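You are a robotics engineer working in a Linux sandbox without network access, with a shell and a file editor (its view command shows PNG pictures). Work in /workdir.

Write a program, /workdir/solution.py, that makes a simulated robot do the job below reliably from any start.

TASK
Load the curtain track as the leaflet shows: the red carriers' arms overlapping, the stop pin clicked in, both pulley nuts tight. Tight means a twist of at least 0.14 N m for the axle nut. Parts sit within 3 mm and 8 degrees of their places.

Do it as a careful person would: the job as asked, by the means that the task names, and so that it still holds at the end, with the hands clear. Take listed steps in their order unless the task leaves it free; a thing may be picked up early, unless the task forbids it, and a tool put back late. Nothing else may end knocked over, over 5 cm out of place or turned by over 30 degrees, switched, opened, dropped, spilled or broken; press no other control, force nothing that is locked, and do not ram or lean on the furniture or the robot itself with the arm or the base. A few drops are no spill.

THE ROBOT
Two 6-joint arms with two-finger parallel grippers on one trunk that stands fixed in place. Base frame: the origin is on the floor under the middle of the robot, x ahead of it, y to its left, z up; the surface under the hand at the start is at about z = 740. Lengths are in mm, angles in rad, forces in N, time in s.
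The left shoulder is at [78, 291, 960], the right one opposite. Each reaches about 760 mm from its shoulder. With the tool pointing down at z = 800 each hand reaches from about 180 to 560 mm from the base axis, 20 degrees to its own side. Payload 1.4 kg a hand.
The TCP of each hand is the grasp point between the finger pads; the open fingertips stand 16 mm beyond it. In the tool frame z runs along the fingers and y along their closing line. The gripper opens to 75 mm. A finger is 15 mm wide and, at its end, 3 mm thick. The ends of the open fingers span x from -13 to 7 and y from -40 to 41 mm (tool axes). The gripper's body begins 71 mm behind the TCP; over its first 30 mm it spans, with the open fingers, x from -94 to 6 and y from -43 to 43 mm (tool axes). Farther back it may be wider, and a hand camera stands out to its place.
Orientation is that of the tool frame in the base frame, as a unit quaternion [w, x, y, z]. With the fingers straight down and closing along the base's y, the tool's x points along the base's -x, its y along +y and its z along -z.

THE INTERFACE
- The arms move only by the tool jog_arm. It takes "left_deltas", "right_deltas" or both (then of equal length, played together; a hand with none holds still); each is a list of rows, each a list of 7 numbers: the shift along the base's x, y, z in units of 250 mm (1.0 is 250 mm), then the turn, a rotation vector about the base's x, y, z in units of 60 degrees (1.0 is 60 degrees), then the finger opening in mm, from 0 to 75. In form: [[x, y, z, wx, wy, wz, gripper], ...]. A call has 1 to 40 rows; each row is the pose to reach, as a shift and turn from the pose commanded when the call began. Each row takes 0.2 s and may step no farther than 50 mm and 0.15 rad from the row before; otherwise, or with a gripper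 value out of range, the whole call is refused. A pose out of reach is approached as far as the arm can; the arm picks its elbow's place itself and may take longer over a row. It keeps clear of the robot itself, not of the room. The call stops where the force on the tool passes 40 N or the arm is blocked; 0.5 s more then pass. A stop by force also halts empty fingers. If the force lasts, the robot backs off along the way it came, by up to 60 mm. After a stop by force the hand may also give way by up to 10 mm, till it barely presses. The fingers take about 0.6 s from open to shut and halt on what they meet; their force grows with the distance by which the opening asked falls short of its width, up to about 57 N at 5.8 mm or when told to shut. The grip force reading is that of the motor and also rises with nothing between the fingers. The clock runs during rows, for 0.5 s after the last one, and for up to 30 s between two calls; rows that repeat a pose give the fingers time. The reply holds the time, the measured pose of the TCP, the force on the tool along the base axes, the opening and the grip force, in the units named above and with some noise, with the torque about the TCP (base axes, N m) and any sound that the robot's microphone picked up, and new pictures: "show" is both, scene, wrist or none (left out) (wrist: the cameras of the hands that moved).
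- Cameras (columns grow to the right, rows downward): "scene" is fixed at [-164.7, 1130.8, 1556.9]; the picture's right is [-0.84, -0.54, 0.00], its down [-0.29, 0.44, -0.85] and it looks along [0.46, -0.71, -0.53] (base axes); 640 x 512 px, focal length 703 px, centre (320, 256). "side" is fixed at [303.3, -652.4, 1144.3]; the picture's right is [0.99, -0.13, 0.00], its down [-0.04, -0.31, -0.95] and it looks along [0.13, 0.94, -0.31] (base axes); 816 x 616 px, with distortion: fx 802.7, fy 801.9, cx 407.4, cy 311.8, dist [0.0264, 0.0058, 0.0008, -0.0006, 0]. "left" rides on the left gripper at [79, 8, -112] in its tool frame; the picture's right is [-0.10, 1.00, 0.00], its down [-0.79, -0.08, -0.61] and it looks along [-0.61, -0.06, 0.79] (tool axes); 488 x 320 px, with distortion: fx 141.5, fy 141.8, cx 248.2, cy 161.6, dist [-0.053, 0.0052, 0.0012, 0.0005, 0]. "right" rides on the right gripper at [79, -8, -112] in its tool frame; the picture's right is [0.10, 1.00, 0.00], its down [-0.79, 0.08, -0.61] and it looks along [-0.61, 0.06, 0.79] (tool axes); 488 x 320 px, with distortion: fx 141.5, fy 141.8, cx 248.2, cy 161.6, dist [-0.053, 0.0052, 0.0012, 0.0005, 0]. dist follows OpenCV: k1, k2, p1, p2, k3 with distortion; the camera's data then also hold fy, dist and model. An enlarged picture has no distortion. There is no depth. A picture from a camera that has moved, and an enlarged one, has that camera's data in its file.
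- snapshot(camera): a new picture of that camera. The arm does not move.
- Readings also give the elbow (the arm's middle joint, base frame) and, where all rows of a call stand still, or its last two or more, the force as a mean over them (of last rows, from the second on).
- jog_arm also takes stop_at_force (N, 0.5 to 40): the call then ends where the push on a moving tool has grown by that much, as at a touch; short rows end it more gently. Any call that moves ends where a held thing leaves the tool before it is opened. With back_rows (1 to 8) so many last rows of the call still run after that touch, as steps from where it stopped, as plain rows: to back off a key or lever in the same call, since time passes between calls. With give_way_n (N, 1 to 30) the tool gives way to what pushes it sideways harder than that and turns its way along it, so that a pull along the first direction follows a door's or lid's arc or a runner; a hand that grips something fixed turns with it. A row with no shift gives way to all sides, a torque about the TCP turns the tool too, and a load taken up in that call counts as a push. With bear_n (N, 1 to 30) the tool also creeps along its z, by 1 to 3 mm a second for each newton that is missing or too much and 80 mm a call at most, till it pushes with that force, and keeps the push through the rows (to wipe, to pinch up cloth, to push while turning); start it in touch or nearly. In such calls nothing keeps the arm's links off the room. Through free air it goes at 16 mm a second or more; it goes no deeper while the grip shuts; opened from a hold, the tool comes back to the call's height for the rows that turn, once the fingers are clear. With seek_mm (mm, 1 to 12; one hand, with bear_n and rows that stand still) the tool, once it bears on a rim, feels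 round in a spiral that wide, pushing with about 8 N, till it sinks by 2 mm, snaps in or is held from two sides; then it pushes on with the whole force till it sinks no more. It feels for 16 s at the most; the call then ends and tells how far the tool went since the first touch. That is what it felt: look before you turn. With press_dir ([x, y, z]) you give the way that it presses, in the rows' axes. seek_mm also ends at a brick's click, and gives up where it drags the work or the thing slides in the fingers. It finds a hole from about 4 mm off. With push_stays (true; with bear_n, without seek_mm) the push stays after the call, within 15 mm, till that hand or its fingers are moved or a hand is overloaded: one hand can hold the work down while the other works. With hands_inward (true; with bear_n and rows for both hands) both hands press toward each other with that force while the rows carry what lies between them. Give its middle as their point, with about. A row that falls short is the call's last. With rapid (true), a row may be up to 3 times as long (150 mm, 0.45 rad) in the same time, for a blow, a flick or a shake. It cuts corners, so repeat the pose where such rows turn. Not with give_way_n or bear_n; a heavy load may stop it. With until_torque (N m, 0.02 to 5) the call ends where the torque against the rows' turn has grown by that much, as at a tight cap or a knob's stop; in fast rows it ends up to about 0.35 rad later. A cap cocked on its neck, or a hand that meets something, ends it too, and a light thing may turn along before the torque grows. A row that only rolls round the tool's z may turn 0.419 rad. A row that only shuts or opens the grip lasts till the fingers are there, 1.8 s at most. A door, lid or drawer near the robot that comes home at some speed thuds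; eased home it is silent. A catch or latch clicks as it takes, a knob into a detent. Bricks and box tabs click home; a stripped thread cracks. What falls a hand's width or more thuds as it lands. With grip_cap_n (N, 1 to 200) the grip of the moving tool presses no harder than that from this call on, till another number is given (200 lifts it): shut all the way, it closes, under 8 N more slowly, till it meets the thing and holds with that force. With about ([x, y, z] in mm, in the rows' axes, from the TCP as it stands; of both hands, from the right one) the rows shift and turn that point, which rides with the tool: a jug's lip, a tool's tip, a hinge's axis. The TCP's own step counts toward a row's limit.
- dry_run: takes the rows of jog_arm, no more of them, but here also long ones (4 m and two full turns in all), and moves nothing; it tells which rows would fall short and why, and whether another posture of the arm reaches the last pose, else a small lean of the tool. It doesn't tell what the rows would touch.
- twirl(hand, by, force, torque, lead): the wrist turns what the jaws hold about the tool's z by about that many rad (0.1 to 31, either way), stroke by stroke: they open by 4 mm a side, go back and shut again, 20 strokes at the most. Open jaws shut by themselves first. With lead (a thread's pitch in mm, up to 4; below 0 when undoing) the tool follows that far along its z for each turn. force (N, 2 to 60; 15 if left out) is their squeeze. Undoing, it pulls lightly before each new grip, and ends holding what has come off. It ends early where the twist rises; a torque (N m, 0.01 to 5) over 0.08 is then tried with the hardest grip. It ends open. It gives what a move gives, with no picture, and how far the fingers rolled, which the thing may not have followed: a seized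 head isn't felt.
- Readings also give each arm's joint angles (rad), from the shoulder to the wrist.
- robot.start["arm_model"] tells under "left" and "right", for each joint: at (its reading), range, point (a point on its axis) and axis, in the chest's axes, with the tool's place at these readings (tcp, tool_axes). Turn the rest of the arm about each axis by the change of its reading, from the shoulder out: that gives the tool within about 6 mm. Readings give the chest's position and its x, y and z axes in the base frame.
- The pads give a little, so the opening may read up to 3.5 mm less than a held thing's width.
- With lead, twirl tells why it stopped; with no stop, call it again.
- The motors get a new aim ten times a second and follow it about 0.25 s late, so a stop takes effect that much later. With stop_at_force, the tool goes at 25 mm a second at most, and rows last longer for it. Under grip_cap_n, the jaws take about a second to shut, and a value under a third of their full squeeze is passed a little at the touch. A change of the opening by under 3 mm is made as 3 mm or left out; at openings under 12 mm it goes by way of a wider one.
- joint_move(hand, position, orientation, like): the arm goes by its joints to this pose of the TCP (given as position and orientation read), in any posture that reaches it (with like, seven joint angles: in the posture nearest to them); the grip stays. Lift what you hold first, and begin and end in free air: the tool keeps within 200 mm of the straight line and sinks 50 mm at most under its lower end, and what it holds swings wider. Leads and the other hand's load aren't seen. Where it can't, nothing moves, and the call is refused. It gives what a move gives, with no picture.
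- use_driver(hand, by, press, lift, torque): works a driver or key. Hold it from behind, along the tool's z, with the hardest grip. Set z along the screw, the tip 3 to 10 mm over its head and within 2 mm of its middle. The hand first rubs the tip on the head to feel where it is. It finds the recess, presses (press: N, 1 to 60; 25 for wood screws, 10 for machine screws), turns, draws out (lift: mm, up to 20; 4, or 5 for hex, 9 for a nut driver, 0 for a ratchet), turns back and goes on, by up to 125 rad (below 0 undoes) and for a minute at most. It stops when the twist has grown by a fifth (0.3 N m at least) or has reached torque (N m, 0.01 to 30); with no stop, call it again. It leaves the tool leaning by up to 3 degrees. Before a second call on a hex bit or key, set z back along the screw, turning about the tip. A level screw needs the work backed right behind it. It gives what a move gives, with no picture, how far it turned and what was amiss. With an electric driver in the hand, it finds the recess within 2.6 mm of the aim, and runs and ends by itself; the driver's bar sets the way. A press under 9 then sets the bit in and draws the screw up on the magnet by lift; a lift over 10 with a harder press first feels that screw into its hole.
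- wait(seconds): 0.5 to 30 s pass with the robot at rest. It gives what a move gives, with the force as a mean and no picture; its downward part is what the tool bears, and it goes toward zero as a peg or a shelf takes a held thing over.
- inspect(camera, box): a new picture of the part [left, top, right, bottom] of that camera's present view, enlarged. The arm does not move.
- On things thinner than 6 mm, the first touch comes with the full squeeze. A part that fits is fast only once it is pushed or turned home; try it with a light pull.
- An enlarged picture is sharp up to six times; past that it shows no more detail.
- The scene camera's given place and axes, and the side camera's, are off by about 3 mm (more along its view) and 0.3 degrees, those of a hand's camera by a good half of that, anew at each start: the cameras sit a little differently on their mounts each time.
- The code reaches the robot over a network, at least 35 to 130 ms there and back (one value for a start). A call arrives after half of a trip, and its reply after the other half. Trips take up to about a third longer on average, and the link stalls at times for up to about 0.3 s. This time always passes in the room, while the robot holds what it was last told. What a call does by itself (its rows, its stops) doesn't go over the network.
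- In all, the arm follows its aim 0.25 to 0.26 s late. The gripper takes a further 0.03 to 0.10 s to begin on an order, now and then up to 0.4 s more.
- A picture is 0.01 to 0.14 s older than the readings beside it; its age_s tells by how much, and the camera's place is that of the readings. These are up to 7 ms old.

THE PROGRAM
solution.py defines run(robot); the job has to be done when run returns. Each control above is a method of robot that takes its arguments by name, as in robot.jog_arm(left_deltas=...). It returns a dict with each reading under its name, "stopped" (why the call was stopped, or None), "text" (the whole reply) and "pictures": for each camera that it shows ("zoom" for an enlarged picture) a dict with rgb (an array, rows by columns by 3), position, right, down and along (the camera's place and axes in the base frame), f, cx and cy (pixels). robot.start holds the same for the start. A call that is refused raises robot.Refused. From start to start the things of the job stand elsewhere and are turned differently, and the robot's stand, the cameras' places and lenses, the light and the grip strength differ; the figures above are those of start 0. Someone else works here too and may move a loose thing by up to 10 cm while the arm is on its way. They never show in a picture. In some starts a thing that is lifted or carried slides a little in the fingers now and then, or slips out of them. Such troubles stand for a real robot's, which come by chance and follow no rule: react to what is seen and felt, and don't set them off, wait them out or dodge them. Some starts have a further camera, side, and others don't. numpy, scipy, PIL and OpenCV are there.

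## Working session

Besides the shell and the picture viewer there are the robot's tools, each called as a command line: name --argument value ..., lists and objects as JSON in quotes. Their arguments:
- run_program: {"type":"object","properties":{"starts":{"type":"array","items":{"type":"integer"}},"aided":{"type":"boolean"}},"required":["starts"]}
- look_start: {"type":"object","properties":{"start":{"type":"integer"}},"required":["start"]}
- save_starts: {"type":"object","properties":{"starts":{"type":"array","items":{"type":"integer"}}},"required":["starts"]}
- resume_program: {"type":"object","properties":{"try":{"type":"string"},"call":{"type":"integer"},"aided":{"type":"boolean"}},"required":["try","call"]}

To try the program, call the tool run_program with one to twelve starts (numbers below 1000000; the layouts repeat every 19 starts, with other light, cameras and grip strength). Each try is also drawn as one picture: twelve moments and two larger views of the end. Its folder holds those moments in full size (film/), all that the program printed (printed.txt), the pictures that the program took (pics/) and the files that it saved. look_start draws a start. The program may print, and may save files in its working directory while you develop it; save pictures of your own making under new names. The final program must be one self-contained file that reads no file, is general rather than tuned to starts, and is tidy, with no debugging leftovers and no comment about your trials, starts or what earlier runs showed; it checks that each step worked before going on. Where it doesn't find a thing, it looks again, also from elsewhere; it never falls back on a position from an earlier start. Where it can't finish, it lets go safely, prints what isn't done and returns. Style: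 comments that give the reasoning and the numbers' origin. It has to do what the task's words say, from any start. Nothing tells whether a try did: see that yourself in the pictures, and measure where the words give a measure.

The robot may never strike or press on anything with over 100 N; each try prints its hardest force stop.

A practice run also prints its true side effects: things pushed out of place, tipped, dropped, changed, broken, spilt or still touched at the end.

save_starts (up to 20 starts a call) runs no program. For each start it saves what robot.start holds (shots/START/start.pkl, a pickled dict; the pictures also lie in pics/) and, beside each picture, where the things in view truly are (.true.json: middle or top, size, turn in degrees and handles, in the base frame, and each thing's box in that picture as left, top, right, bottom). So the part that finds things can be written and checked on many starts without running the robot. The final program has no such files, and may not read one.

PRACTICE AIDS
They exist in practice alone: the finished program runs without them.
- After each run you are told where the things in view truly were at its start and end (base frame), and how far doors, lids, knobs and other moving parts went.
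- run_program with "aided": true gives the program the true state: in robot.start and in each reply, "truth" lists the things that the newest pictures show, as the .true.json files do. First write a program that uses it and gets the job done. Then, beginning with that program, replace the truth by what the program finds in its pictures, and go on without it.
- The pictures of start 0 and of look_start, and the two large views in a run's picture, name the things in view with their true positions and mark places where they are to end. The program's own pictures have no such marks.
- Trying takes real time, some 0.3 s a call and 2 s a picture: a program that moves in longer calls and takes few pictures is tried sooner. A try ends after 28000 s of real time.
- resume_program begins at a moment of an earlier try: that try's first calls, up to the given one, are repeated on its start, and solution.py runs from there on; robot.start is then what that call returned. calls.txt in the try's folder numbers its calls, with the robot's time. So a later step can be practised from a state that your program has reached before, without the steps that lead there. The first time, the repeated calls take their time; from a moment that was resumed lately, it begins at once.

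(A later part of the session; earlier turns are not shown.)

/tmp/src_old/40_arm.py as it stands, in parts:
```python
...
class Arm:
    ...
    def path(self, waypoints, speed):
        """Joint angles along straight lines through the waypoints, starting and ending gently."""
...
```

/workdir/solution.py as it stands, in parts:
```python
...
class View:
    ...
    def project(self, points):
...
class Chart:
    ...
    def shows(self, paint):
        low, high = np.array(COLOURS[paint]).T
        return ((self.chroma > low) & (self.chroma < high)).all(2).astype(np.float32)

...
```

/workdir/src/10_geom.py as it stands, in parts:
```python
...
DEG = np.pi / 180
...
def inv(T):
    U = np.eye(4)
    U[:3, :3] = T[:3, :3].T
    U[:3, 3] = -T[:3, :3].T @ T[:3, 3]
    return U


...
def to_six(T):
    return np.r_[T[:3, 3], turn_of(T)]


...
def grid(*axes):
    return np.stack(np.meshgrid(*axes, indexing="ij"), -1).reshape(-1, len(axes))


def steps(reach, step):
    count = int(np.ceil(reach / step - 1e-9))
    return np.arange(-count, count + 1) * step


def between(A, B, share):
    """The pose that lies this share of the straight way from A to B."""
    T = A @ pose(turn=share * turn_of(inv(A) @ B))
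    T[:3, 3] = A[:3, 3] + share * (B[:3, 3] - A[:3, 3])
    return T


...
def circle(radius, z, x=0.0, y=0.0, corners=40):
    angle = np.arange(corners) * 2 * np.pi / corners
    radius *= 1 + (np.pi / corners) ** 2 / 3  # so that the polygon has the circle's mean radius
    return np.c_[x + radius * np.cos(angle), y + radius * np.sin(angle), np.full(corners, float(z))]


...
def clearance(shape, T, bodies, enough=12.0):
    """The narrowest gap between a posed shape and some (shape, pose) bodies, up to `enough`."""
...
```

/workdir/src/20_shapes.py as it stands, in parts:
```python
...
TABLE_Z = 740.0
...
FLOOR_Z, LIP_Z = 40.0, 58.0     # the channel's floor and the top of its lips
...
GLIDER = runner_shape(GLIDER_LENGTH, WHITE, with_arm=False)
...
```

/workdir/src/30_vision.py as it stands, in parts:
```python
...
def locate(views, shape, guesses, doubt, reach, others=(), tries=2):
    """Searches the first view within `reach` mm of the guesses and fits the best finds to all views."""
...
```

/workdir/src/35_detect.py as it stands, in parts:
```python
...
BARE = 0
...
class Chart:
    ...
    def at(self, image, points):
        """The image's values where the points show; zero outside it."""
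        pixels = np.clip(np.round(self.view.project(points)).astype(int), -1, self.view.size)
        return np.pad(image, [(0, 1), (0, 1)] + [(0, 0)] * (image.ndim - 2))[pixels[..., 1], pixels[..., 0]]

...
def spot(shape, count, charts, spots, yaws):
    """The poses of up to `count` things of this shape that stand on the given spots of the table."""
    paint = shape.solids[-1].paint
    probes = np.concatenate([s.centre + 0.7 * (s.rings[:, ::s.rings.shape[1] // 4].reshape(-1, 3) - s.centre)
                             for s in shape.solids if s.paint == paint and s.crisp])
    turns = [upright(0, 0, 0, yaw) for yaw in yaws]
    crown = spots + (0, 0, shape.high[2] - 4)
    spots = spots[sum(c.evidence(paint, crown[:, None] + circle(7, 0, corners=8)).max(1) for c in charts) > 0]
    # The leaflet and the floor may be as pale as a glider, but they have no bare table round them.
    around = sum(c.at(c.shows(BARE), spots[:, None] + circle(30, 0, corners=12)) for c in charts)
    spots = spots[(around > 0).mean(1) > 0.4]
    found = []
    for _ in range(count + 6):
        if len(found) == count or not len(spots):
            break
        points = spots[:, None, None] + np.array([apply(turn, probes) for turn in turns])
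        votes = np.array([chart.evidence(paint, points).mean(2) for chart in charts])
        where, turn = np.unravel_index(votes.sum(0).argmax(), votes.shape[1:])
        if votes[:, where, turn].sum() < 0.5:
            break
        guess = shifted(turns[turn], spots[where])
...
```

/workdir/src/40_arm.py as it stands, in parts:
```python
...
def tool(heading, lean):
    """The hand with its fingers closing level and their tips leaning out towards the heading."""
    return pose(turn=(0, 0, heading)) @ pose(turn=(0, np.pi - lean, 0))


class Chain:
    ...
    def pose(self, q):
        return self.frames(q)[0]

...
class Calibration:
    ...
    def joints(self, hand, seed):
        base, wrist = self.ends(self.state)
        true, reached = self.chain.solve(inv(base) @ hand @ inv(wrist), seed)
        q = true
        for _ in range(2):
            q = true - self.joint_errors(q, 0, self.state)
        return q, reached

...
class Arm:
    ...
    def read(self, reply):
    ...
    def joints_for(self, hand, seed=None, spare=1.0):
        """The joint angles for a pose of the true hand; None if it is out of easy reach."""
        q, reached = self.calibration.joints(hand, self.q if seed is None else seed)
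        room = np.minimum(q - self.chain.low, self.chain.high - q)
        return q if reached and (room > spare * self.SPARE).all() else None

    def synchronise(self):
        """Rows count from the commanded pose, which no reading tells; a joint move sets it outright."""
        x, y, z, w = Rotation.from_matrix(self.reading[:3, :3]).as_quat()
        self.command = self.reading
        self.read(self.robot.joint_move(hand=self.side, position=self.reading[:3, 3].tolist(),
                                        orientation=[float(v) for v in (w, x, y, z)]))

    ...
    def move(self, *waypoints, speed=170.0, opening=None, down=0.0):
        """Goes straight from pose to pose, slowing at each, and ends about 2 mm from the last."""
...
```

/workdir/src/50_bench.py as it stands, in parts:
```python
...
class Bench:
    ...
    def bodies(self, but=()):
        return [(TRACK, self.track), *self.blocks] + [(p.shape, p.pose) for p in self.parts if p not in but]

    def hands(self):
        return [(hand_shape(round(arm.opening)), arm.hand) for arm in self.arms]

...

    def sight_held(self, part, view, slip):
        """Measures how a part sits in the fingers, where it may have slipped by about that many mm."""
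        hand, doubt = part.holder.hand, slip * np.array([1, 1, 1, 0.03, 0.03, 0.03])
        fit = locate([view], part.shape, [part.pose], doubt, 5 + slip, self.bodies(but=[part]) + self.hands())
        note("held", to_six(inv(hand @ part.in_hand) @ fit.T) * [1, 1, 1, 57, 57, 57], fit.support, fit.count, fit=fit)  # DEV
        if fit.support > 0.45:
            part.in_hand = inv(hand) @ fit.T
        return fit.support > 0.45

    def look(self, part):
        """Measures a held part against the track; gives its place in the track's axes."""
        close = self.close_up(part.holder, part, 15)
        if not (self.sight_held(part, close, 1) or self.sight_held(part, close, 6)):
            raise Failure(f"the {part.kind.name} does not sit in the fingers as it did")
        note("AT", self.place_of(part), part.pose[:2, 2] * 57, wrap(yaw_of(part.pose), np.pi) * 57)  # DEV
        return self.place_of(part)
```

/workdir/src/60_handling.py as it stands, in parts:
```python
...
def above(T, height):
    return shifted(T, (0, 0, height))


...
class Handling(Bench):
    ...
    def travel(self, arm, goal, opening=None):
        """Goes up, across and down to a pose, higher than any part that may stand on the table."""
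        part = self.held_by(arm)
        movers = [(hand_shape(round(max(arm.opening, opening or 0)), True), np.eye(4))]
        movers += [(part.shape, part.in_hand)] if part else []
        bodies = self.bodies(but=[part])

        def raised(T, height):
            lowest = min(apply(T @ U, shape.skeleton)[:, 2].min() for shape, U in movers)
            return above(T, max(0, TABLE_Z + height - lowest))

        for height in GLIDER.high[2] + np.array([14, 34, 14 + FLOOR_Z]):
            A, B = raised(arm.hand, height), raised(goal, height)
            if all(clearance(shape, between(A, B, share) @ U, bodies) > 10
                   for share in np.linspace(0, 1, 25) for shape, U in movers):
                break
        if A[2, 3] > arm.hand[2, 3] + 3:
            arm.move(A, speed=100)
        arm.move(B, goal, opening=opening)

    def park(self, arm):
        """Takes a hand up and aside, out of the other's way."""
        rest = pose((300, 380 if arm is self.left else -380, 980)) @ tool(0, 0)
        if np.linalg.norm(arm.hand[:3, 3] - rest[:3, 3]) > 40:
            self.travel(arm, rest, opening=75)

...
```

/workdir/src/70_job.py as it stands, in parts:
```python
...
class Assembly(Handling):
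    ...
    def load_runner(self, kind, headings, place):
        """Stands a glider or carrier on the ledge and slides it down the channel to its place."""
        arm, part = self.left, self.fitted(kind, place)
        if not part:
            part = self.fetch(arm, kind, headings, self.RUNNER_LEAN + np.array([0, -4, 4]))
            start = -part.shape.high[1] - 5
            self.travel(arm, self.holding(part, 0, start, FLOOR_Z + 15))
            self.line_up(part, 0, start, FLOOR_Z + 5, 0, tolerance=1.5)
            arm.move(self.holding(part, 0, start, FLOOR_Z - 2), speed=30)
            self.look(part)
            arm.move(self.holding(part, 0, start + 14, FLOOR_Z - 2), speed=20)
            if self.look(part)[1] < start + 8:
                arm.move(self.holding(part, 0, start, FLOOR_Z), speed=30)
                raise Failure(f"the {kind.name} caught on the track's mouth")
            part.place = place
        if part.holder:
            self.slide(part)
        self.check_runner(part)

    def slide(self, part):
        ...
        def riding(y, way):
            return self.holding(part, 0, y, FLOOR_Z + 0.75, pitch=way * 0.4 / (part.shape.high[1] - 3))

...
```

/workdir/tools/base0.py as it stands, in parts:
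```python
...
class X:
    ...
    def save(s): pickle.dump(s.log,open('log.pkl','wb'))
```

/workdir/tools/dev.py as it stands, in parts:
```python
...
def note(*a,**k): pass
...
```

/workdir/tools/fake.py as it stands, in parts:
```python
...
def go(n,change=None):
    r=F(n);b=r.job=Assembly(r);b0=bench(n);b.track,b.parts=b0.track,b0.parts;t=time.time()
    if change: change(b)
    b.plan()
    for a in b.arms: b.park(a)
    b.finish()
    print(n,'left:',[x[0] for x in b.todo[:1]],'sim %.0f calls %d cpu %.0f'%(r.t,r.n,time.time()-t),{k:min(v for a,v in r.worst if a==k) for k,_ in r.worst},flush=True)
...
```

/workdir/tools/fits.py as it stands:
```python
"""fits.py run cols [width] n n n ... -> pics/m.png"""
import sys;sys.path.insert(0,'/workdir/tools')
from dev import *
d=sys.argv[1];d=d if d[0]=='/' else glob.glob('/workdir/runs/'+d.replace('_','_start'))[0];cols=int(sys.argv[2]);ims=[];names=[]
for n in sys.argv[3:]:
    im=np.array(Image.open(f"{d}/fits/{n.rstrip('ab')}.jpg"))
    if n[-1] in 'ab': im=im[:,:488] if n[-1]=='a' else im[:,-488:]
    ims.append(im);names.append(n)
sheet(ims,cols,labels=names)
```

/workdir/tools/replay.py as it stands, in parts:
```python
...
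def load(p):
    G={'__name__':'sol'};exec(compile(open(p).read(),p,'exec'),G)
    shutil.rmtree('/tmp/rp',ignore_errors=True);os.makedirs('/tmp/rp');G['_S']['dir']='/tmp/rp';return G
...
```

run_program --starts '[45,46,47]'

```text
start 45: the program ran to its end; ended at 306 s after 289 calls; force stops 0; side effects: none; picture: runs/019_start45/film.png
truly, at the start (base frame, mm): curtain glider middle [414.0, 141.0, 767.0], turned -109.0 degrees; curtain glider middle [367.0, 59.0, 767.0], turned -86.0 degrees; curtain glider middle [528.0, 19.0, 767.0], turned -118.0 degrees; curtain glider middle [466.0, -156.0, 767.0], turned -72.0 degrees; master carrier middle [533.0, 238.0, 767.0], turned -122.0 degrees; master carrier middle [430.0, 247.0, 767.0], turned 92.0 degrees; curtain glider middle [508.0, 158.0, 767.0], turned -67.0 degrees; curtain glider middle [419.0, 74.0, 767.0], turned -91.0 degrees; curtain glider middle [491.0, 74.0, 767.0], turned -66.0 degrees; curtain glider middle [564.0, -60.0, 767.0], turned -60.0 degrees; cord pulley middle [510.0, 388.0, 747.0], turned -82.0 degrees; cord pulley middle [497.0, 530.0, 747.0], turned -73.0 degrees; stop pin middle [602.0, -130.0, 763.0], turned -90.0 degrees; axle nut middle [424.0, 370.0, 747.0], turned -152.0 degrees; axle nut middle [400.0, 424.0, 747.0], turned 171.0 degrees
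truly, at the end (base frame, mm): curtain glider middle [577.0, 358.0, 808.0], turned -90.0 degrees; curtain glider middle [367.0, 59.0, 767.0], turned -86.0 degrees; curtain glider middle [528.0, 19.0, 767.0], turned -118.0 degrees; curtain glider middle [466.0, -156.0, 767.0], turned -72.0 degrees; master carrier middle [533.0, 238.0, 767.0], turned -122.0 degrees; master carrier middle [430.0, 247.0, 767.0], turned 92.0 degrees; curtain glider middle [577.0, 389.0, 808.0], turned -91.0 degrees; curtain glider middle [577.0, 26.0, 808.0], turned -90.0 degrees; curtain glider middle [491.0, 74.0, 767.0], turned -66.0 degrees; curtain glider middle [564.0, -60.0, 767.0], turned -60.0 degrees; cord pulley middle [510.0, 388.0, 747.0], turned -82.0 degrees; cord pulley middle [497.0, 530.0, 747.0], turned -73.0 degrees; stop pin middle [602.0, -130.0, 763.0], turned -90.0 degrees; axle nut middle [424.0, 370.0, 747.0], turned -152.0 degrees; axle nut middle [400.0, 424.0, 747.0], turned 171.0 degrees
runner 1 (glider): the glider caught on the track's mouth
runner 1 (glider): the glider caught on the track's mouth
runner 2 (glider): the glider caught on the track's mouth
runner 2 (glider): the glider caught on the track's mouth
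runner 3 (glider): the glider caught on the track's mouth
runner 3 (glider): the glider caught on the track's mouth
runner 3 (glider): the glider caught on the track's mouth
runner 3 (glider): the glider caught on the track's mouth

start 46: the program ran to its end; ended at 72 s after 40 calls; force stops 0; side effects: none; picture: runs/019_start46/film.png
truly, at the start (base frame, mm): curtain glider middle [524.0, 66.0, 767.0], turned -92.0 degrees; curtain glider middle [384.0, 116.0, 767.0], turned -73.0 degrees; curtain glider middle [390.0, 39.0, 767.0], turned -66.0 degrees; curtain glider middle [417.0, -121.0, 767.0], turned -91.0 degrees; master carrier middle [519.0, 278.0, 767.0], turned -89.0 degrees; master carrier middle [471.0, 317.0, 767.0], turned 92.0 degrees; curtain glider middle [461.0, 191.0, 767.0], turned -115.0 degrees; curtain glider middle [602.0, 14.0, 767.0], turned -111.0 degrees; curtain glider middle [548.0, -71.0, 767.0], turned -122.0 degrees; curtain glider middle [481.0, -120.0, 767.0], turned -78.0 degrees; cord pulley middle [574.0, 472.0, 747.0], turned -77.0 degrees; cord pulley middle [473.0, 441.0, 747.0], turned -103.0 degrees; stop pin middle [602.0, -130.0, 763.0], turned -90.0 degrees; axle nut middle [404.0, 412.0, 747.0], turned 155.0 degrees; axle nut middle [379.0, 362.0, 747.0], turned -163.0 degrees
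truly, at the end (base frame, mm): curtain glider middle [524.0, 66.0, 767.0], turned -92.0 degrees; curtain glider middle [384.0, 116.0, 767.0], turned -73.0 degrees; curtain glider middle [390.0, 39.0, 767.0], turned -66.0 degrees; curtain glider middle [417.0, -121.0, 767.0], turned -91.0 degrees; master carrier middle [519.0, 278.0, 767.0], turned -89.0 degrees; master carrier middle [471.0, 317.0, 767.0], turned 92.0 degrees; curtain glider middle [461.0, 191.0, 767.0], turned -115.0 degrees; curtain glider middle [602.0, 14.0, 767.0], turned -111.0 degrees; curtain glider middle [548.0, -71.0, 767.0], turned -122.0 degrees; curtain glider middle [481.0, -120.0, 767.0], turned -78.0 degrees; cord pulley middle [574.0, 472.0, 747.0], turned -77.0 degrees; cord pulley middle [473.0, 441.0, 747.0], turned -103.0 degrees; stop pin middle [602.0, -130.0, 763.0], turned -90.0 degrees; axle nut middle [404.0, 412.0, 747.0], turned 155.0 degrees; axle nut middle [379.0, 362.0, 747.0], turned -163.0 degrees
runner 1 (glider): the right arm cannot follow its path
runner 1 (glider): the right arm cannot follow its path
runner 1 (glider): the right arm cannot follow its path
runner 1 (glider): the right arm cannot follow its path

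start 47: the program ran to its end; ended at 431 s after 409 calls; force stops 0; side effects: none; picture: runs/019_start47/film.png
truly, at the start (base frame, mm): curtain glider middle [474.0, 198.0, 767.0], turned -73.0 degrees; curtain glider middle [523.0, 113.0, 767.0], turned -125.0 degrees; curtain glider middle [371.0, 110.0, 767.0], turned -63.0 degrees; curtain glider middle [486.0, -136.0, 767.0], turned -109.0 degrees; master carrier middle [398.0, 269.0, 767.0], turned -110.0 degrees; master carrier middle [605.0, 215.0, 767.0], turned 83.0 degrees; curtain glider middle [436.0, 135.0, 767.0], turned -91.0 degrees; curtain glider middle [420.0, 194.0, 767.0], turned -102.0 degrees; curtain glider middle [409.0, 13.0, 767.0], turned -81.0 degrees; curtain glider middle [528.0, 26.0, 767.0], turned -100.0 degrees; cord pulley middle [536.0, 425.0, 747.0], turned -83.0 degrees; cord pulley middle [513.0, 506.0, 747.0], turned -96.0 degrees; stop pin middle [602.0, -130.0, 763.0], turned -90.0 degrees; axle nut middle [429.0, 344.0, 747.0], turned -176.0 degrees; axle nut middle [383.0, 451.0, 747.0], turned -173.0 degrees
truly, at the end (base frame, mm): curtain glider middle [576.0, 388.0, 808.0], turned -90.0 degrees; curtain glider middle [577.0, 296.0, 808.0], turned -89.0 degrees; curtain glider middle [371.0, 110.0, 767.0], turned -63.0 degrees; curtain glider middle [486.0, -136.0, 767.0], turned -109.0 degrees; master carrier middle [577.0, 246.0, 808.0], turned -88.0 degrees; master carrier middle [657.0, 228.0, 749.0], turned -30.0 degrees; curtain glider middle [577.0, 327.0, 808.0], turned -90.0 degrees; curtain glider middle [576.0, 358.0, 808.0], turned -90.0 degrees; curtain glider middle [409.0, 13.0, 767.0], turned -81.0 degrees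; curtain glider middle [528.0, 26.0, 767.0], turned -100.0 degrees; cord pulley middle [536.0, 425.0, 747.0], turned -83.0 degrees; cord pulley middle [513.0, 506.0, 747.0], turned -96.0 degrees; stop pin middle [602.0, -130.0, 763.0], turned -90.0 degrees; axle nut middle [429.0, 344.0, 747.0], turned -176.0 degrees; axle nut middle [383.0, 451.0, 747.0], turned -173.0 degrees
runner 1 (glider): the glider caught on the track's mouth
runner 2 (glider): the glider caught on the track's mouth
runner 3 (glider): the glider caught on the track's mouth
runner 6 (carrier): the carrier does not sit in the fingers as it did
runner 6 (carrier): the left arm cannot follow its path
runner 6 (carrier): the left arm cannot follow its path
runner 6 (carrier): the left arm cannot follow its path
```

```bash
cd /workdir && sed -n '/STEP runner 3/,$p' runs/019_start45/dev.txt | grep -v sight | cut -c1-130 | head -50; echo; tail -22 runs/019_start46/dev.txt | cut -c1-130
```

```text
204 227s STEP runner 3 (glider) 
204 227s TAKE left glider [423.7 68.4 740.0] -1.85 5.39 16.00 6.00 
205 231s   move 11 [1.7 0.4 -1.5] [-0.8 1.5 1.1] 
207 231s part [0.1 -0.4 0.2 0.0 0.0 0.6] 0.79 167 #104
208 233s   move 2 [1.7 -0.1 -0.3] [0.9 0.4 0.8] 
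209 235s   move 4 [-0.5 -0.5 0.4] [1.1 -0.6 0.2] 
211 235s part [0.3 -0.2 0.0 0.0 0.0 0.4] 0.71 221 #106
211 235s   aim 0 [-0.8 -0.3 0.6] [1.1 -0.6 0.2] 
212 237s   fingers 0 19.50 
213 239s   move 6 [-0.1 -0.8 0.8] [-0.2 -0.3 -1.1] 
215 239s held [-0.1 0.4 0.7 0.4 -0.2 -0.2] 0.76 195 #108
215 239s AT [-158.2 28.1 71.2] [-0.0 -0.5] -1.08 
216 242s   move 9 [-1.7 -0.9 -0.6] [-1.5 1.1 0.5] 
218 242s held [-0.1 -0.0 -0.1 0.0 0.2 -0.0] 0.74 196 #110
218 242s AT [-0.9 -20.4 54.5] [-0.1 0.0] -0.21 
219 245s   move 3 [-1.3 -0.4 -0.3] [-1.4 0.9 -0.2] 
221 246s   aim 2 [-0.1 -0.1 -0.1] [-0.7 -0.3 -0.9] 
223 246s held [0.0 0.0 -0.0 0.0 0.1 -0.1] 0.73 192 #112
223 246s AT [-0.1 -19.7 44.1] [0.1 -0.2] 0.02 
224 248s   move 3 [1.9 -1.1 3.1] [1.2 -1.5 0.8] 
226 248s held [0.4 -0.0 -0.1 -0.0 -0.2 0.1] 0.71 194 #114
226 248s AT [2.7 -21.3 41.4] [-0.7 0.2] 0.11 
227 251s   move 6 [0.7 -5.0 2.4] [-0.8 0.9 0.7] 
229 251s held [-0.3 0.1 0.0 0.1 0.5 -0.2] 0.77 175 #116
229 251s AT [0.6 -12.8 40.5] [-0.3 0.6] -0.50 
230 253s   move 3 [-0.4 0.8 0.3] [-1.9 2.0 1.0] 
230 253s FAILURE the glider caught on the track's mouth 
231 255s   fingers 0 19.20 
232 256s   move 3 [-0.2 0.3 -4.6] [-0.6 0.4 -1.1] 
233 257s   move 4 [0.0 0.5 -1.8] [-2.3 0.5 -0.3] 
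235 257s held [-0.5 -0.0 0.1 -0.1 0.2 0.2] 0.73 194 #118
235 257s AT [-0.1 -19.6 54.1] [0.1 0.3] 0.40 
236 260s   move 3 [0.5 0.7 1.0] [0.6 -0.8 0.2] 
236 260s   aim 0 [0.5 0.7 0.9] [0.6 -0.8 0.2] 
238 260s held [-0.0 -0.0 0.0 -0.1 0.1 -0.1] 0.73 197 #120
238 260s AT [0.2 -19.4 45.8] [0.1 0.0] -0.03 
239 262s   move 3 [0.3 0.5 2.8] [-0.1 1.4 0.6] 
241 262s held [-0.0 0.1 0.0 0.2 0.0 -0.1] 0.75 197 #122
241 262s AT [0.3 -19.4 40.7] [-0.0 -0.1] -0.12 
242 264s   move 5 [1.3 -6.1 3.3] [1.5 -2.2 1.1] 
244 264s held [-0.3 0.1 0.0 0.1 0.3 -0.1] 0.72 171 #124
244 264s AT [1.3 -13.0 40.9] [-0.2 0.7] -0.48 
245 266s   move 3 [1.5 1.4 0.4] [-1.8 1.4 -0.7] 
245 266s FAILURE the glider caught on the track's mouth 
246 267s   fingers 0 19.20 
247 269s   move 3 [-1.2 0.9 -3.9] [0.6 1.0 -1.8] 
248 270s   move 4 [2.1 0.6 2.2] [-1.8 1.1 0.1] 
250 270s held [-0.1 0.1 -0.0 0.1 0.2 0.2] 0.73 192 #126
250 270s AT [2.6 -19.4 57.8] [-0.1 0.1] 0.19 
251 272s   move 3 [0.9 1.4 2.4] [-0.1 0.0 0.3] 

26 46s spot 4 [320.4 -41.4 740.0] -87.53 1.81 0.16 
26 46s spot 4 [322.6 -94.1 739.8] -1.10 1.75 0.16 
26 46s spot 4 [321.1 -111.8 739.7] 83.22 1.69 0.23 
26 46s spot 4 [322.5 -93.8 739.8] -3.32 1.69 0.13 
26 46s spot 7 [379.3 363.7 738.8] 2.59 3.88 0.87 
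26 46s spot 7 [405.0 413.9 738.6] -2.51 2.88 0.80 
26 46s STEP runner 1 (glider) 
27 61s   move 6 [-0.4 1.0 0.9] [1.9 0.1 0.3] 
28 64s   move 11 [-0.1 1.5 -0.2] [-1.6 -1.7 -0.9] 
30 64s sight right [0.5 0.7 -0.5 -0.1 -0.0 -0.0] 0.76 499 #9
30 64s FAILURE the right arm cannot follow its path 
31 65s   move 2 [1.2 0.4 0.3] [-0.8 -0.4 -0.6] 
33 65s sight right [1.4 1.5 -0.1 0.1 0.0 -0.3] 0.75 490 #10
33 65s FAILURE the right arm cannot follow its path 
34 67s   move 2 [-0.9 1.2 0.6] [-0.8 -0.7 0.1] 
36 67s sight right [0.2 0.4 -0.3 -0.1 -0.1 0.0] 0.75 491 #11
36 67s FAILURE the right arm cannot follow its path 
37 69s   move 2 [-1.0 1.6 0.8] [-1.6 -0.3 0.4] 
39 69s sight right [0.4 -0.1 0.1 0.0 0.0 -0.0] 0.76 481 #12
39 69s FAILURE the right arm cannot follow its path 
40 72s   move 11 [-1.4 1.4 1.5] [0.6 -0.5 1.1] 
40 72s END real 85 cpu 32 
```

```bash
cd /workdir && sed -n '/STEP runner 5/,$p' runs/019_start47/dev.txt | grep -vE "sight|held" | cut -c1-130 | head -70; grep FINAL runs/019*/dev.txt | cut -c18-; grep spot runs/019_start46/dev.txt | head -14
```

```text
333 344s STEP runner 5 (carrier) 
333 344s TAKE left carrier [397.5 273.8 740.0] -19.53 5.70 16.00 6.00 
334 347s   move 7 [-0.9 0.5 0.5] [1.3 0.1 0.0] 
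336 347s part [0.2 0.7 0.3 -0.0 0.1 0.2] 0.89 258 #166
337 350s   move 2 [-0.5 -0.3 -1.5] [0.7 -0.3 0.0] 
338 351s   move 4 [-2.5 -0.4 -2.4] [0.0 0.8 0.9] 
340 351s part [-0.2 0.2 0.1 -0.0 0.1 0.0] 0.78 340 #168
343 355s   aim 3 [-1.0 0.4 -0.9] [0.3 1.1 0.6] 
344 356s   fingers 0 21.20 
345 358s   move 6 [-0.5 -0.6 1.6] [0.2 0.9 -1.1] 
347 358s AT [-174.6 235.3 71.7] [-0.2 -0.0] -19.06 
348 362s   move 13 [-3.8 0.8 -5.1] [1.2 -1.5 0.1] 
350 362s AT [-4.8 -25.8 49.4] [1.4 -0.5] 0.01 
351 364s   move 3 [-1.3 -0.2 -0.6] [0.4 -0.7 -0.3] 
353 366s   aim 2 [0.3 0.1 -1.8] [1.7 -0.6 -0.1] 
355 366s AT [0.0 -27.2 42.9] [-0.1 0.1] 0.71 
356 368s   move 3 [0.3 -0.2 1.5] [-0.9 1.4 -0.4] 
358 368s AT [0.5 -27.4 40.3] [0.1 -0.1] 0.53 
359 371s   move 5 [0.6 -3.3 3.2] [1.0 -1.5 -0.1] 
361 371s AT [0.5 -16.2 40.7] [-0.2 0.3] 0.34 
362 374s   move 4 [-0.2 -2.4 0.3] [0.4 -2.2 0.2] 
363 375s   move 4 [0.1 -1.3 0.0] [1.0 -1.7 0.8] 
365 375s AT [0.6 19.8 40.6] [0.5 -1.0] -0.27 
366 378s   move 6 [-0.5 -2.8 0.4] [2.4 -0.5 -0.1] 
367 380s   move 6 [-0.4 -1.8 0.0] [1.3 -2.0 0.5] 
369 380s AT [0.0 94.5 40.6] [-0.2 -1.0] -0.11 
370 383s   move 6 [0.1 -1.1 -0.8] [1.4 -1.2 -0.3] 
371 384s   move 6 [0.3 -2.7 -0.1] [0.9 -0.5 0.6] 
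373 384s AT [0.5 169.9 40.4] [0.3 -0.5] -0.17 
374 388s   move 6 [0.3 -2.2 -0.6] [1.7 -0.1 1.2] 
376 388s AT [0.6 207.3 40.5] [-0.1 -0.7] -0.49 
377 390s   move 3 [0.8 -1.6 -0.5] [1.2 -0.4 0.7] 
379 390s AT [0.9 211.6 40.5] [0.0 -0.9] 0.08 
382 394s   aim 3 [0.1 -0.6 0.2] [-0.2 -0.3 -0.7] 
384 394s AT [1.0 213.3 40.6] [0.1 -0.8] 1.25 
385 396s   fingers 26.50 26.10 
386 398s   move 5 [0.1 -0.2 0.6] [0.7 -0.1 0.3] 
387 399s   move 2 [1.5 0.2 3.6] [-0.9 0.3 0.1] 
389 399s part [0.5 -0.3 -0.0 0.0 0.0 0.6] 0.84 163 #192
389 399s FINAL 214.00 [0.5 -1.0 40.0] 
389 399s STEP runner 6 (carrier) 
389 399s TAKE left carrier [599.0 198.0 740.0] 172.73 -1.30 16.00 -0.23 
390 407s   move 7 [-0.4 1.3 1.9] [-0.2 -0.3 0.4] 
392 407s part [0.6 -0.4 -0.0 0.0 -0.0 0.4] 0.83 18 #194
393 409s   move 2 [-0.7 -0.1 1.1] [0.1 0.4 0.7] 
393 409s   aim 0 [-0.7 -0.1 1.1] [0.1 0.4 0.7] 
394 411s   move 5 [-0.4 0.2 2.9] [0.5 0.2 1.5] 
396 411s part [-1.3 -1.4 -0.1 0.0 0.0 7.0] 0.76 47 #196
397 413s   aim 1 [0.9 -0.5 1.3] [0.7 -0.4 0.5] 
398 414s   fingers 0 21.10 
399 417s   move 8 [-2.1 -1.1 -7.8] [1.2 -1.0 -0.5] 
401 417s FAILURE the carrier does not sit in the fingers as it did 
402 420s   fingers 0 19.20 
403 421s   move 3 [-0.2 0.0 1.2] [0.2 0.0 -0.5] 
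403 421s FAILURE the left arm cannot follow its path 
404 422s   fingers 0 19.20 
404 422s FAILURE the left arm cannot follow its path 
405 424s   fingers 0 19.20 
406 425s   move 2 [-1.7 0.5 -3.8] [-0.7 -0.2 -1.0] 
406 425s FAILURE the left arm cannot follow its path 
407 426s   fingers 0 19.20 
408 428s   move 3 [-1.0 0.1 -0.8] [-1.8 0.8 0.0] 
409 431s TEXT heard: thud 
409 431s   move 12 [-1.3 0.6 2.4] [-0.2 -0.4 -0.2] 
409 431s END real 485 cpu 100 
dev.txt:111 139s FINAL 344.20 [0.6 -0.2 40.1] 
dev.txt:204 227s FINAL 313.40 [0.5 -0.7 40.1] 
dev.txt:95 123s FINAL 344.20 [0.0 -1.0 40.0] 
dev.txt:211 226s FINAL 313.40 [-0.0 -0.3 40.0] 
dev.txt:280 291s FINAL 282.60 [0.8 -0.7 40.1] 
dev.txt:333 344s FINAL 251.80 [0.5 -0.7 40.1] 
dev.txt:389 399s FINAL 214.00 [0.5 -1.0 40.0] 
26 46s spot 8 [604.0 -126.5 744.0] 2.01 2.75 0.66 
26 46s spot 5 [473.0 307.0 739.6] -177.93 3.88 0.83 
26 46s spot 5 [519.9 292.5 739.4] 0.74 3.20 0.81 
26 46s spot 6 [474.1 443.2 738.8] 2.31 2.50 0.86 
26 46s spot 6 [574.5 475.3 739.3] 5.71 2.29 0.82 
26 46s spot 4 [526.3 68.7 740.0] -2.72 3.75 0.83 
26 46s spot 4 [462.2 193.8 740.1] -25.14 3.47 0.76 
26 46s spot 4 [392.6 41.7 739.5] 24.85 3.00 0.73 
26 46s spot 4 [484.3 -117.4 739.5] 13.10 2.97 0.73 
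26 46s spot 4 [386.2 118.2 740.0] 17.25 2.94 0.77 
26 46s spot 4 [550.3 -68.4 739.9] -33.20 2.91 0.72 
26 46s spot 4 [420.5 -118.5 738.1] 0.05 2.41 0.71 
26 46s spot 4 [320.6 -57.0 739.2] -88.02 1.97 0.21 
26 46s spot 4 [321.0 207.2 739.9] -0.26 1.84 0.21 
```

```bash
cd /workdir && grep -E "^40[01] " runs/019_start47/dev.txt; python tools/fits.py 019_47 2 194 196 198 199
```

```text
401 417s sight left [0.4 0.1 0.4 -0.0 0.1 -0.0] 0.75 1264 #197
401 417s held [-0.8 -2.0 1.2 -1.5 -1.8 -0.9] 0.22 317 #198
401 417s held [-6.3 -2.1 2.4 -2.4 7.5 -1.5] 0.37 310 #199
401 417s FAILURE the carrier does not sit in the fingers as it did 
```

View /workdir/pics/m.png

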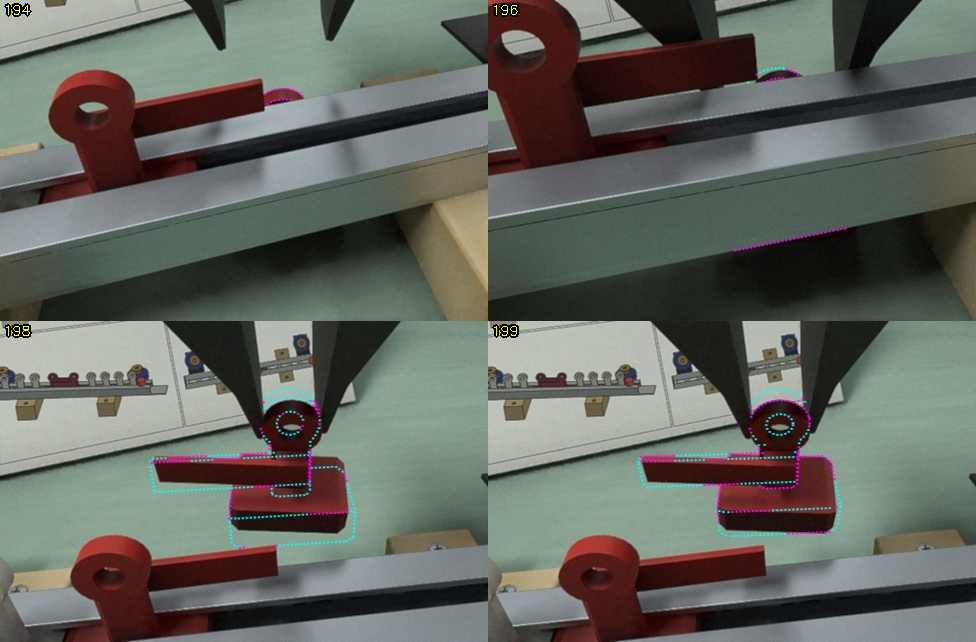

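```bash
cd /workdir && cat tools/replay.py; cat > /tmp/sv.py <<'EOF'
import sys;sys.path.insert(0,'/workdir/tools')
from replay import *
d='/workdir/runs/019_start46'
G=load(d+'/solution.py')
class Stop(BaseException): pass
sp=G['spot']
def spot2(shape,count,charts,spots,yaws):
    if shape is G['GLIDER']:
        import cv2,numpy as np
        from PIL import Image
        ims=[]
        for c in charts:
            p=c.view.project(np.array([604,17,770.]));x,y=np.round(p).astype(int)
            im=np.pad(c.view.rgb,((300,300),(300,300),(0,0)));m=np.pad(np.stack([c.shows(4)*c.free,c.shows(0),c.free],2)*255,((300,300),(300,300),(0,0)))
            x=np.clip(x,-250,700);y=np.clip(y,-250,550)
            ims.append(cv2.resize(np.vstack([a[y+260:y+340,x+260:x+340] for a in(im,m)]).astype(np.uint8),None,fx=2,fy=2,interpolation=cv2.INTER_NEAREST))
        Image.fromarray(np.hstack(ims)).save('/workdir/pics/m.png');raise Stop
    return sp(shape,count,charts,spots,yaws)
G['spot']=spot2
try: G['run'](Replay(d))
except Stop: pass
EOF
cd /tmp; OMP_NUM_THREADS=1 python /tmp/sv.py
```

```text
"""replay.py runs/NNN_startS [program]: runs the program against that try's recorded replies; output in /tmp/rp"""
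import sys,pickle,glob,os,shutil,numpy as np
from PIL import Image
class Done(BaseException): pass
class R:
    class Refused(Exception): pass
    def __init__(s,d):
        s.L=pickle.load(open(d+'/log.pkl','rb'));s.start=s.L[0][2];s.i=0
        s.pics=sorted((f for f in glob.glob(d+'/pics/*.png') if int(os.path.basename(f).split('_')[0])>0),key=lambda f:int(os.path.basename(f).split('_')[0]))
        n=sum(len(l[2].get('pictures',{})) for l in s.L[1:] if not isinstance(l[2],str));s.pics=s.pics[len(s.pics)-n:]
    def __getattr__(s,n):
        def call(**k):
            s.i+=1
            if s.i>=len(s.L) or s.L[s.i][0]!=n: raise Done(f'diverged at {s.i}: {n}')
            r=s.L[s.i][2]
            if isinstance(r,str): raise s.Refused(r)
            for c,p in r.get('pictures',{}).items(): p['rgb']=np.array(Image.open(s.pics.pop(0)).convert('RGB'))
            return r
        return call
def load(p):
    G={'__name__':'sol'};exec(compile(open(p).read(),p,'exec'),G)
    shutil.rmtree('/tmp/rp',ignore_errors=True);os.makedirs('/tmp/rp');G['_S']['dir']='/tmp/rp';return G
if __name__=='__main__':
    d=sys.argv[1];G=load(sys.argv[2] if len(sys.argv)>2 else '/workdir/solution.py')
    try: G['run'](R(d))
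    except Done as e: print(e)Traceback (most recent call last):
  File "/tmp/sv.py", line 20, in <module>
    try: G['run'](Replay(d))
                  ^^^^^^
NameError: name 'Replay' is not defined
```

View /workdir/pics/m.png

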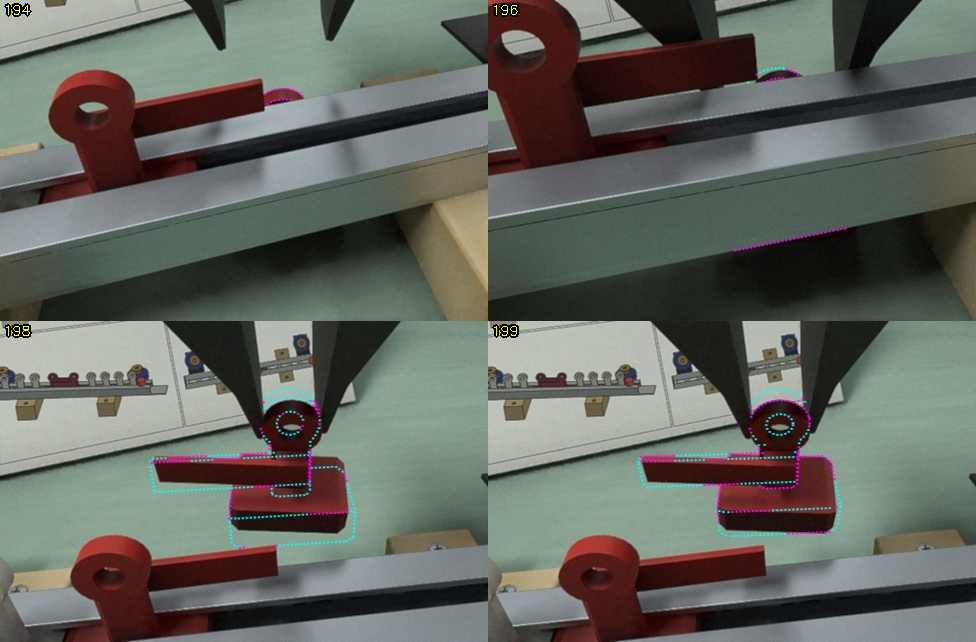

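```bash
cd /tmp; sed -i 's/Replay(d)/R(d)/' sv.py; OMP_NUM_THREADS=1 python /tmp/sv.py && echo ok
```

```text
ok
```

View /workdir/pics/m.png

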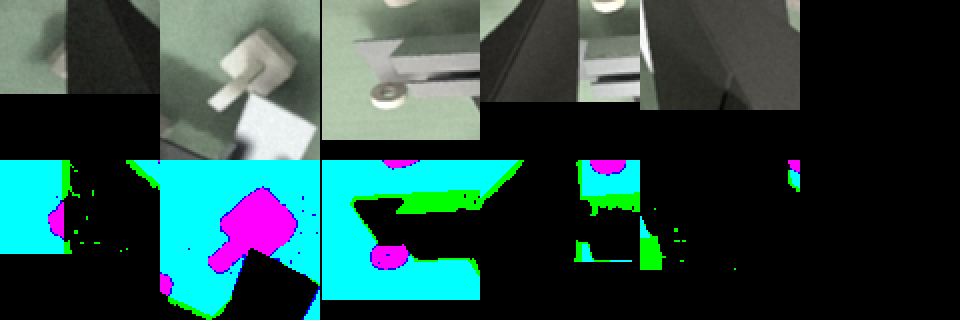

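```bash
cd /workdir && python - <<'EOF'
def edit(p,*pairs):
    s=open(p).read()
    for a,b in pairs:
        assert a in s,(p,a)
        s=s.replace(a,b)
    open(p,'w').write(s)
open('tools/ed.py','w').write('''def edit(p,*pairs):
    p='/workdir/'+p;s=open(p).read()
    for x in pairs:
        if len(x)==2:
            assert x[0] in s,(p,x[0]);s=s.replace(*x)
        else:
            a=s.index(x[0]);b=s.index(x[1],a) if x[1] else len(s);s=s[:a]+x[2]+s[b:]
    open(p,'w').write(s)
''')
import sys;sys.path.insert(0,'tools')
from ed import edit
edit('src/35_detect.py',('    around = sum(','    found = []','''    ring = spots[:, None] + circle(30, 0, corners=12)
    foreign = (sum(c.at(c.free, ring) for c in charts) > 0) & (sum(c.at(c.shows(BARE), ring) for c in charts) == 0)
    spots = spots[foreign.mean(1) < 0.45]
'''),("count + 6","count + 10"))
edit('src/60_handling.py',('        for height in GLIDER.high[2]','    def park','''        for height in GLIDER.high[2] + np.array([14, 34, 14 + FLOOR_Z, 90]):
            A, B = raised(arm.hand, height), raised(goal, height)
            way = arm.way(A, B)
            passes = [between(*leg, share) for leg in zip([A, *way], way) for share in np.linspace(0, 1, 24 // len(way))]
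            if all(clearance(shape, T @ U, bodies) > 10 for T in passes for shape, U in movers):
                break
        if A[2, 3] > arm.hand[2, 3] + 3:
            arm.move(A, speed=100)
        arm.move(*way, goal, opening=opening)

'''),("            return above(T, max(0, TABLE_Z + height - lowest))","            return arm.nearest(above(T, max(0, TABLE_Z + height - lowest)))"))
edit('src/40_arm.py',('    def synchronise','''    def nearest(self, hand):
        """A pose in free air, if need be turned about the fingertips till the arm reaches it."""
        outward = hand[:2, 3] - self.chain.points[0, :2]
        easy = pose(hand[:3, 3]) @ tool(np.arctan2(outward[1], outward[0]), 45 * DEG)
        choices = (between(hand, easy, share) for share in np.linspace(0, 1, 11))
        return next((T for T in choices if self.joints_for(T, spare=0.3) is not None), hand)

    def way(self, A, B):
        """Waypoints from A to B: straight, or as the joints go where a straight way leaves the reach."""
        if all(self.joints_for(between(A, B, share), spare=0.1) is not None for share in np.linspace(0.1, 0.9, 9)):
            return [B]
        ends = [self.calibration.joints(T, self.q)[0] for T in (A, B)]
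        return [self.calibration.hand(q, 0) for q in np.linspace(*ends, 7)[1:]]

    def synchronise'''))
edit('src/50_bench.py',('    def sight_held','    def look','''    def sight_held(self, part, view, swing):
        """Measures how a part sits in the fingers, where it may have swung by up to so many degrees."""
        hand, pinch = part.holder.hand, pose((0, 0, part.kind.grip_z))
        pinch[:3, :3] = part.in_hand[:3, :3].T
        turns = sorted(grid(steps(swing / 2, 12), steps(swing, 12), [0]) * DEG, key=np.linalg.norm)
        guesses = [part.pose @ pinch @ pose(turn=turn) @ inv(pinch) for turn in turns]
        doubt = (1 + swing / 4) * np.array([1, 1, 1, 0.03, 0.03, 0.03])
        fit = locate([view], part.shape, guesses, doubt, 6 + swing / 8, self.bodies(but=[part]) + self.hands(),
                     tries=2 + swing // 8)
        note("held", to_six(inv(hand @ part.in_hand) @ fit.T) * [1, 1, 1, 57, 57, 57], fit.support, fit.count, fit=fit)  # DEV
        if fit.support > 0.5:
            part.in_hand = inv(hand) @ fit.T
        return fit.support > 0.5

'''),("not (self.sight_held(part, close, 1) or self.sight_held(part, close, 6))","not any(self.sight_held(part, close, swing) for swing in (0, 12, 60))"))
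edit('src/70_job.py',("start + 14","start + 22"),("start + 8:","start + 11:"),("FLOOR_Z + 0.75","FLOOR_Z + 1.3"))
EOF
python build.py; cd /tmp; cat > /tmp/nu.py <<'EOF'
import sys;sys.path.insert(0,'/workdir/tools')
from fake import *
o=Arm.rows_for
def rf(s,hands):
    try: return o(s,hands)
    except Failure:
        traceback.print_stack(limit=4);print([(h[:3,3],s.calibration.joints(h,s.q)) for h in hands if s.joints_for(h,spare=0) is None][:2]);sys.exit()
Arm.rows_for=rf
go(7)
EOF
OMP_NUM_THREADS=1 python nu.py
```

```text
   pass_on glider [564. -60.] 30 -> [496.99 -34.5 ]
   pass_on glider [ 466. -156.] 18 -> [471.99 -34.51]
[(array([624.79,  83.97, 840.47]), (array([0.44, 1.36, 0.24, 1.06, 2.  , 0.68]), False))]  File "/tmp/lib_4132.py", line 1497, in finish
    step(*details)
  File "/tmp/lib_4132.py", line 1430, in start_nut
    arm.move(self.holding(part, AXLE_X, y, STUD_TOP_Z + 15, first))
  File "/tmp/lib_4132.py", line 839, in move
    rows = self.rows_for(hands or waypoints)
  File "/tmp/nu.py", line 7, in rf
    traceback.print_stack(limit=4);print([(h[:3,3],s.calibration.joints(h,s.q)) for h in hands if s.joints_for(h,spare=0) is None][:2]);sys.exit()
```

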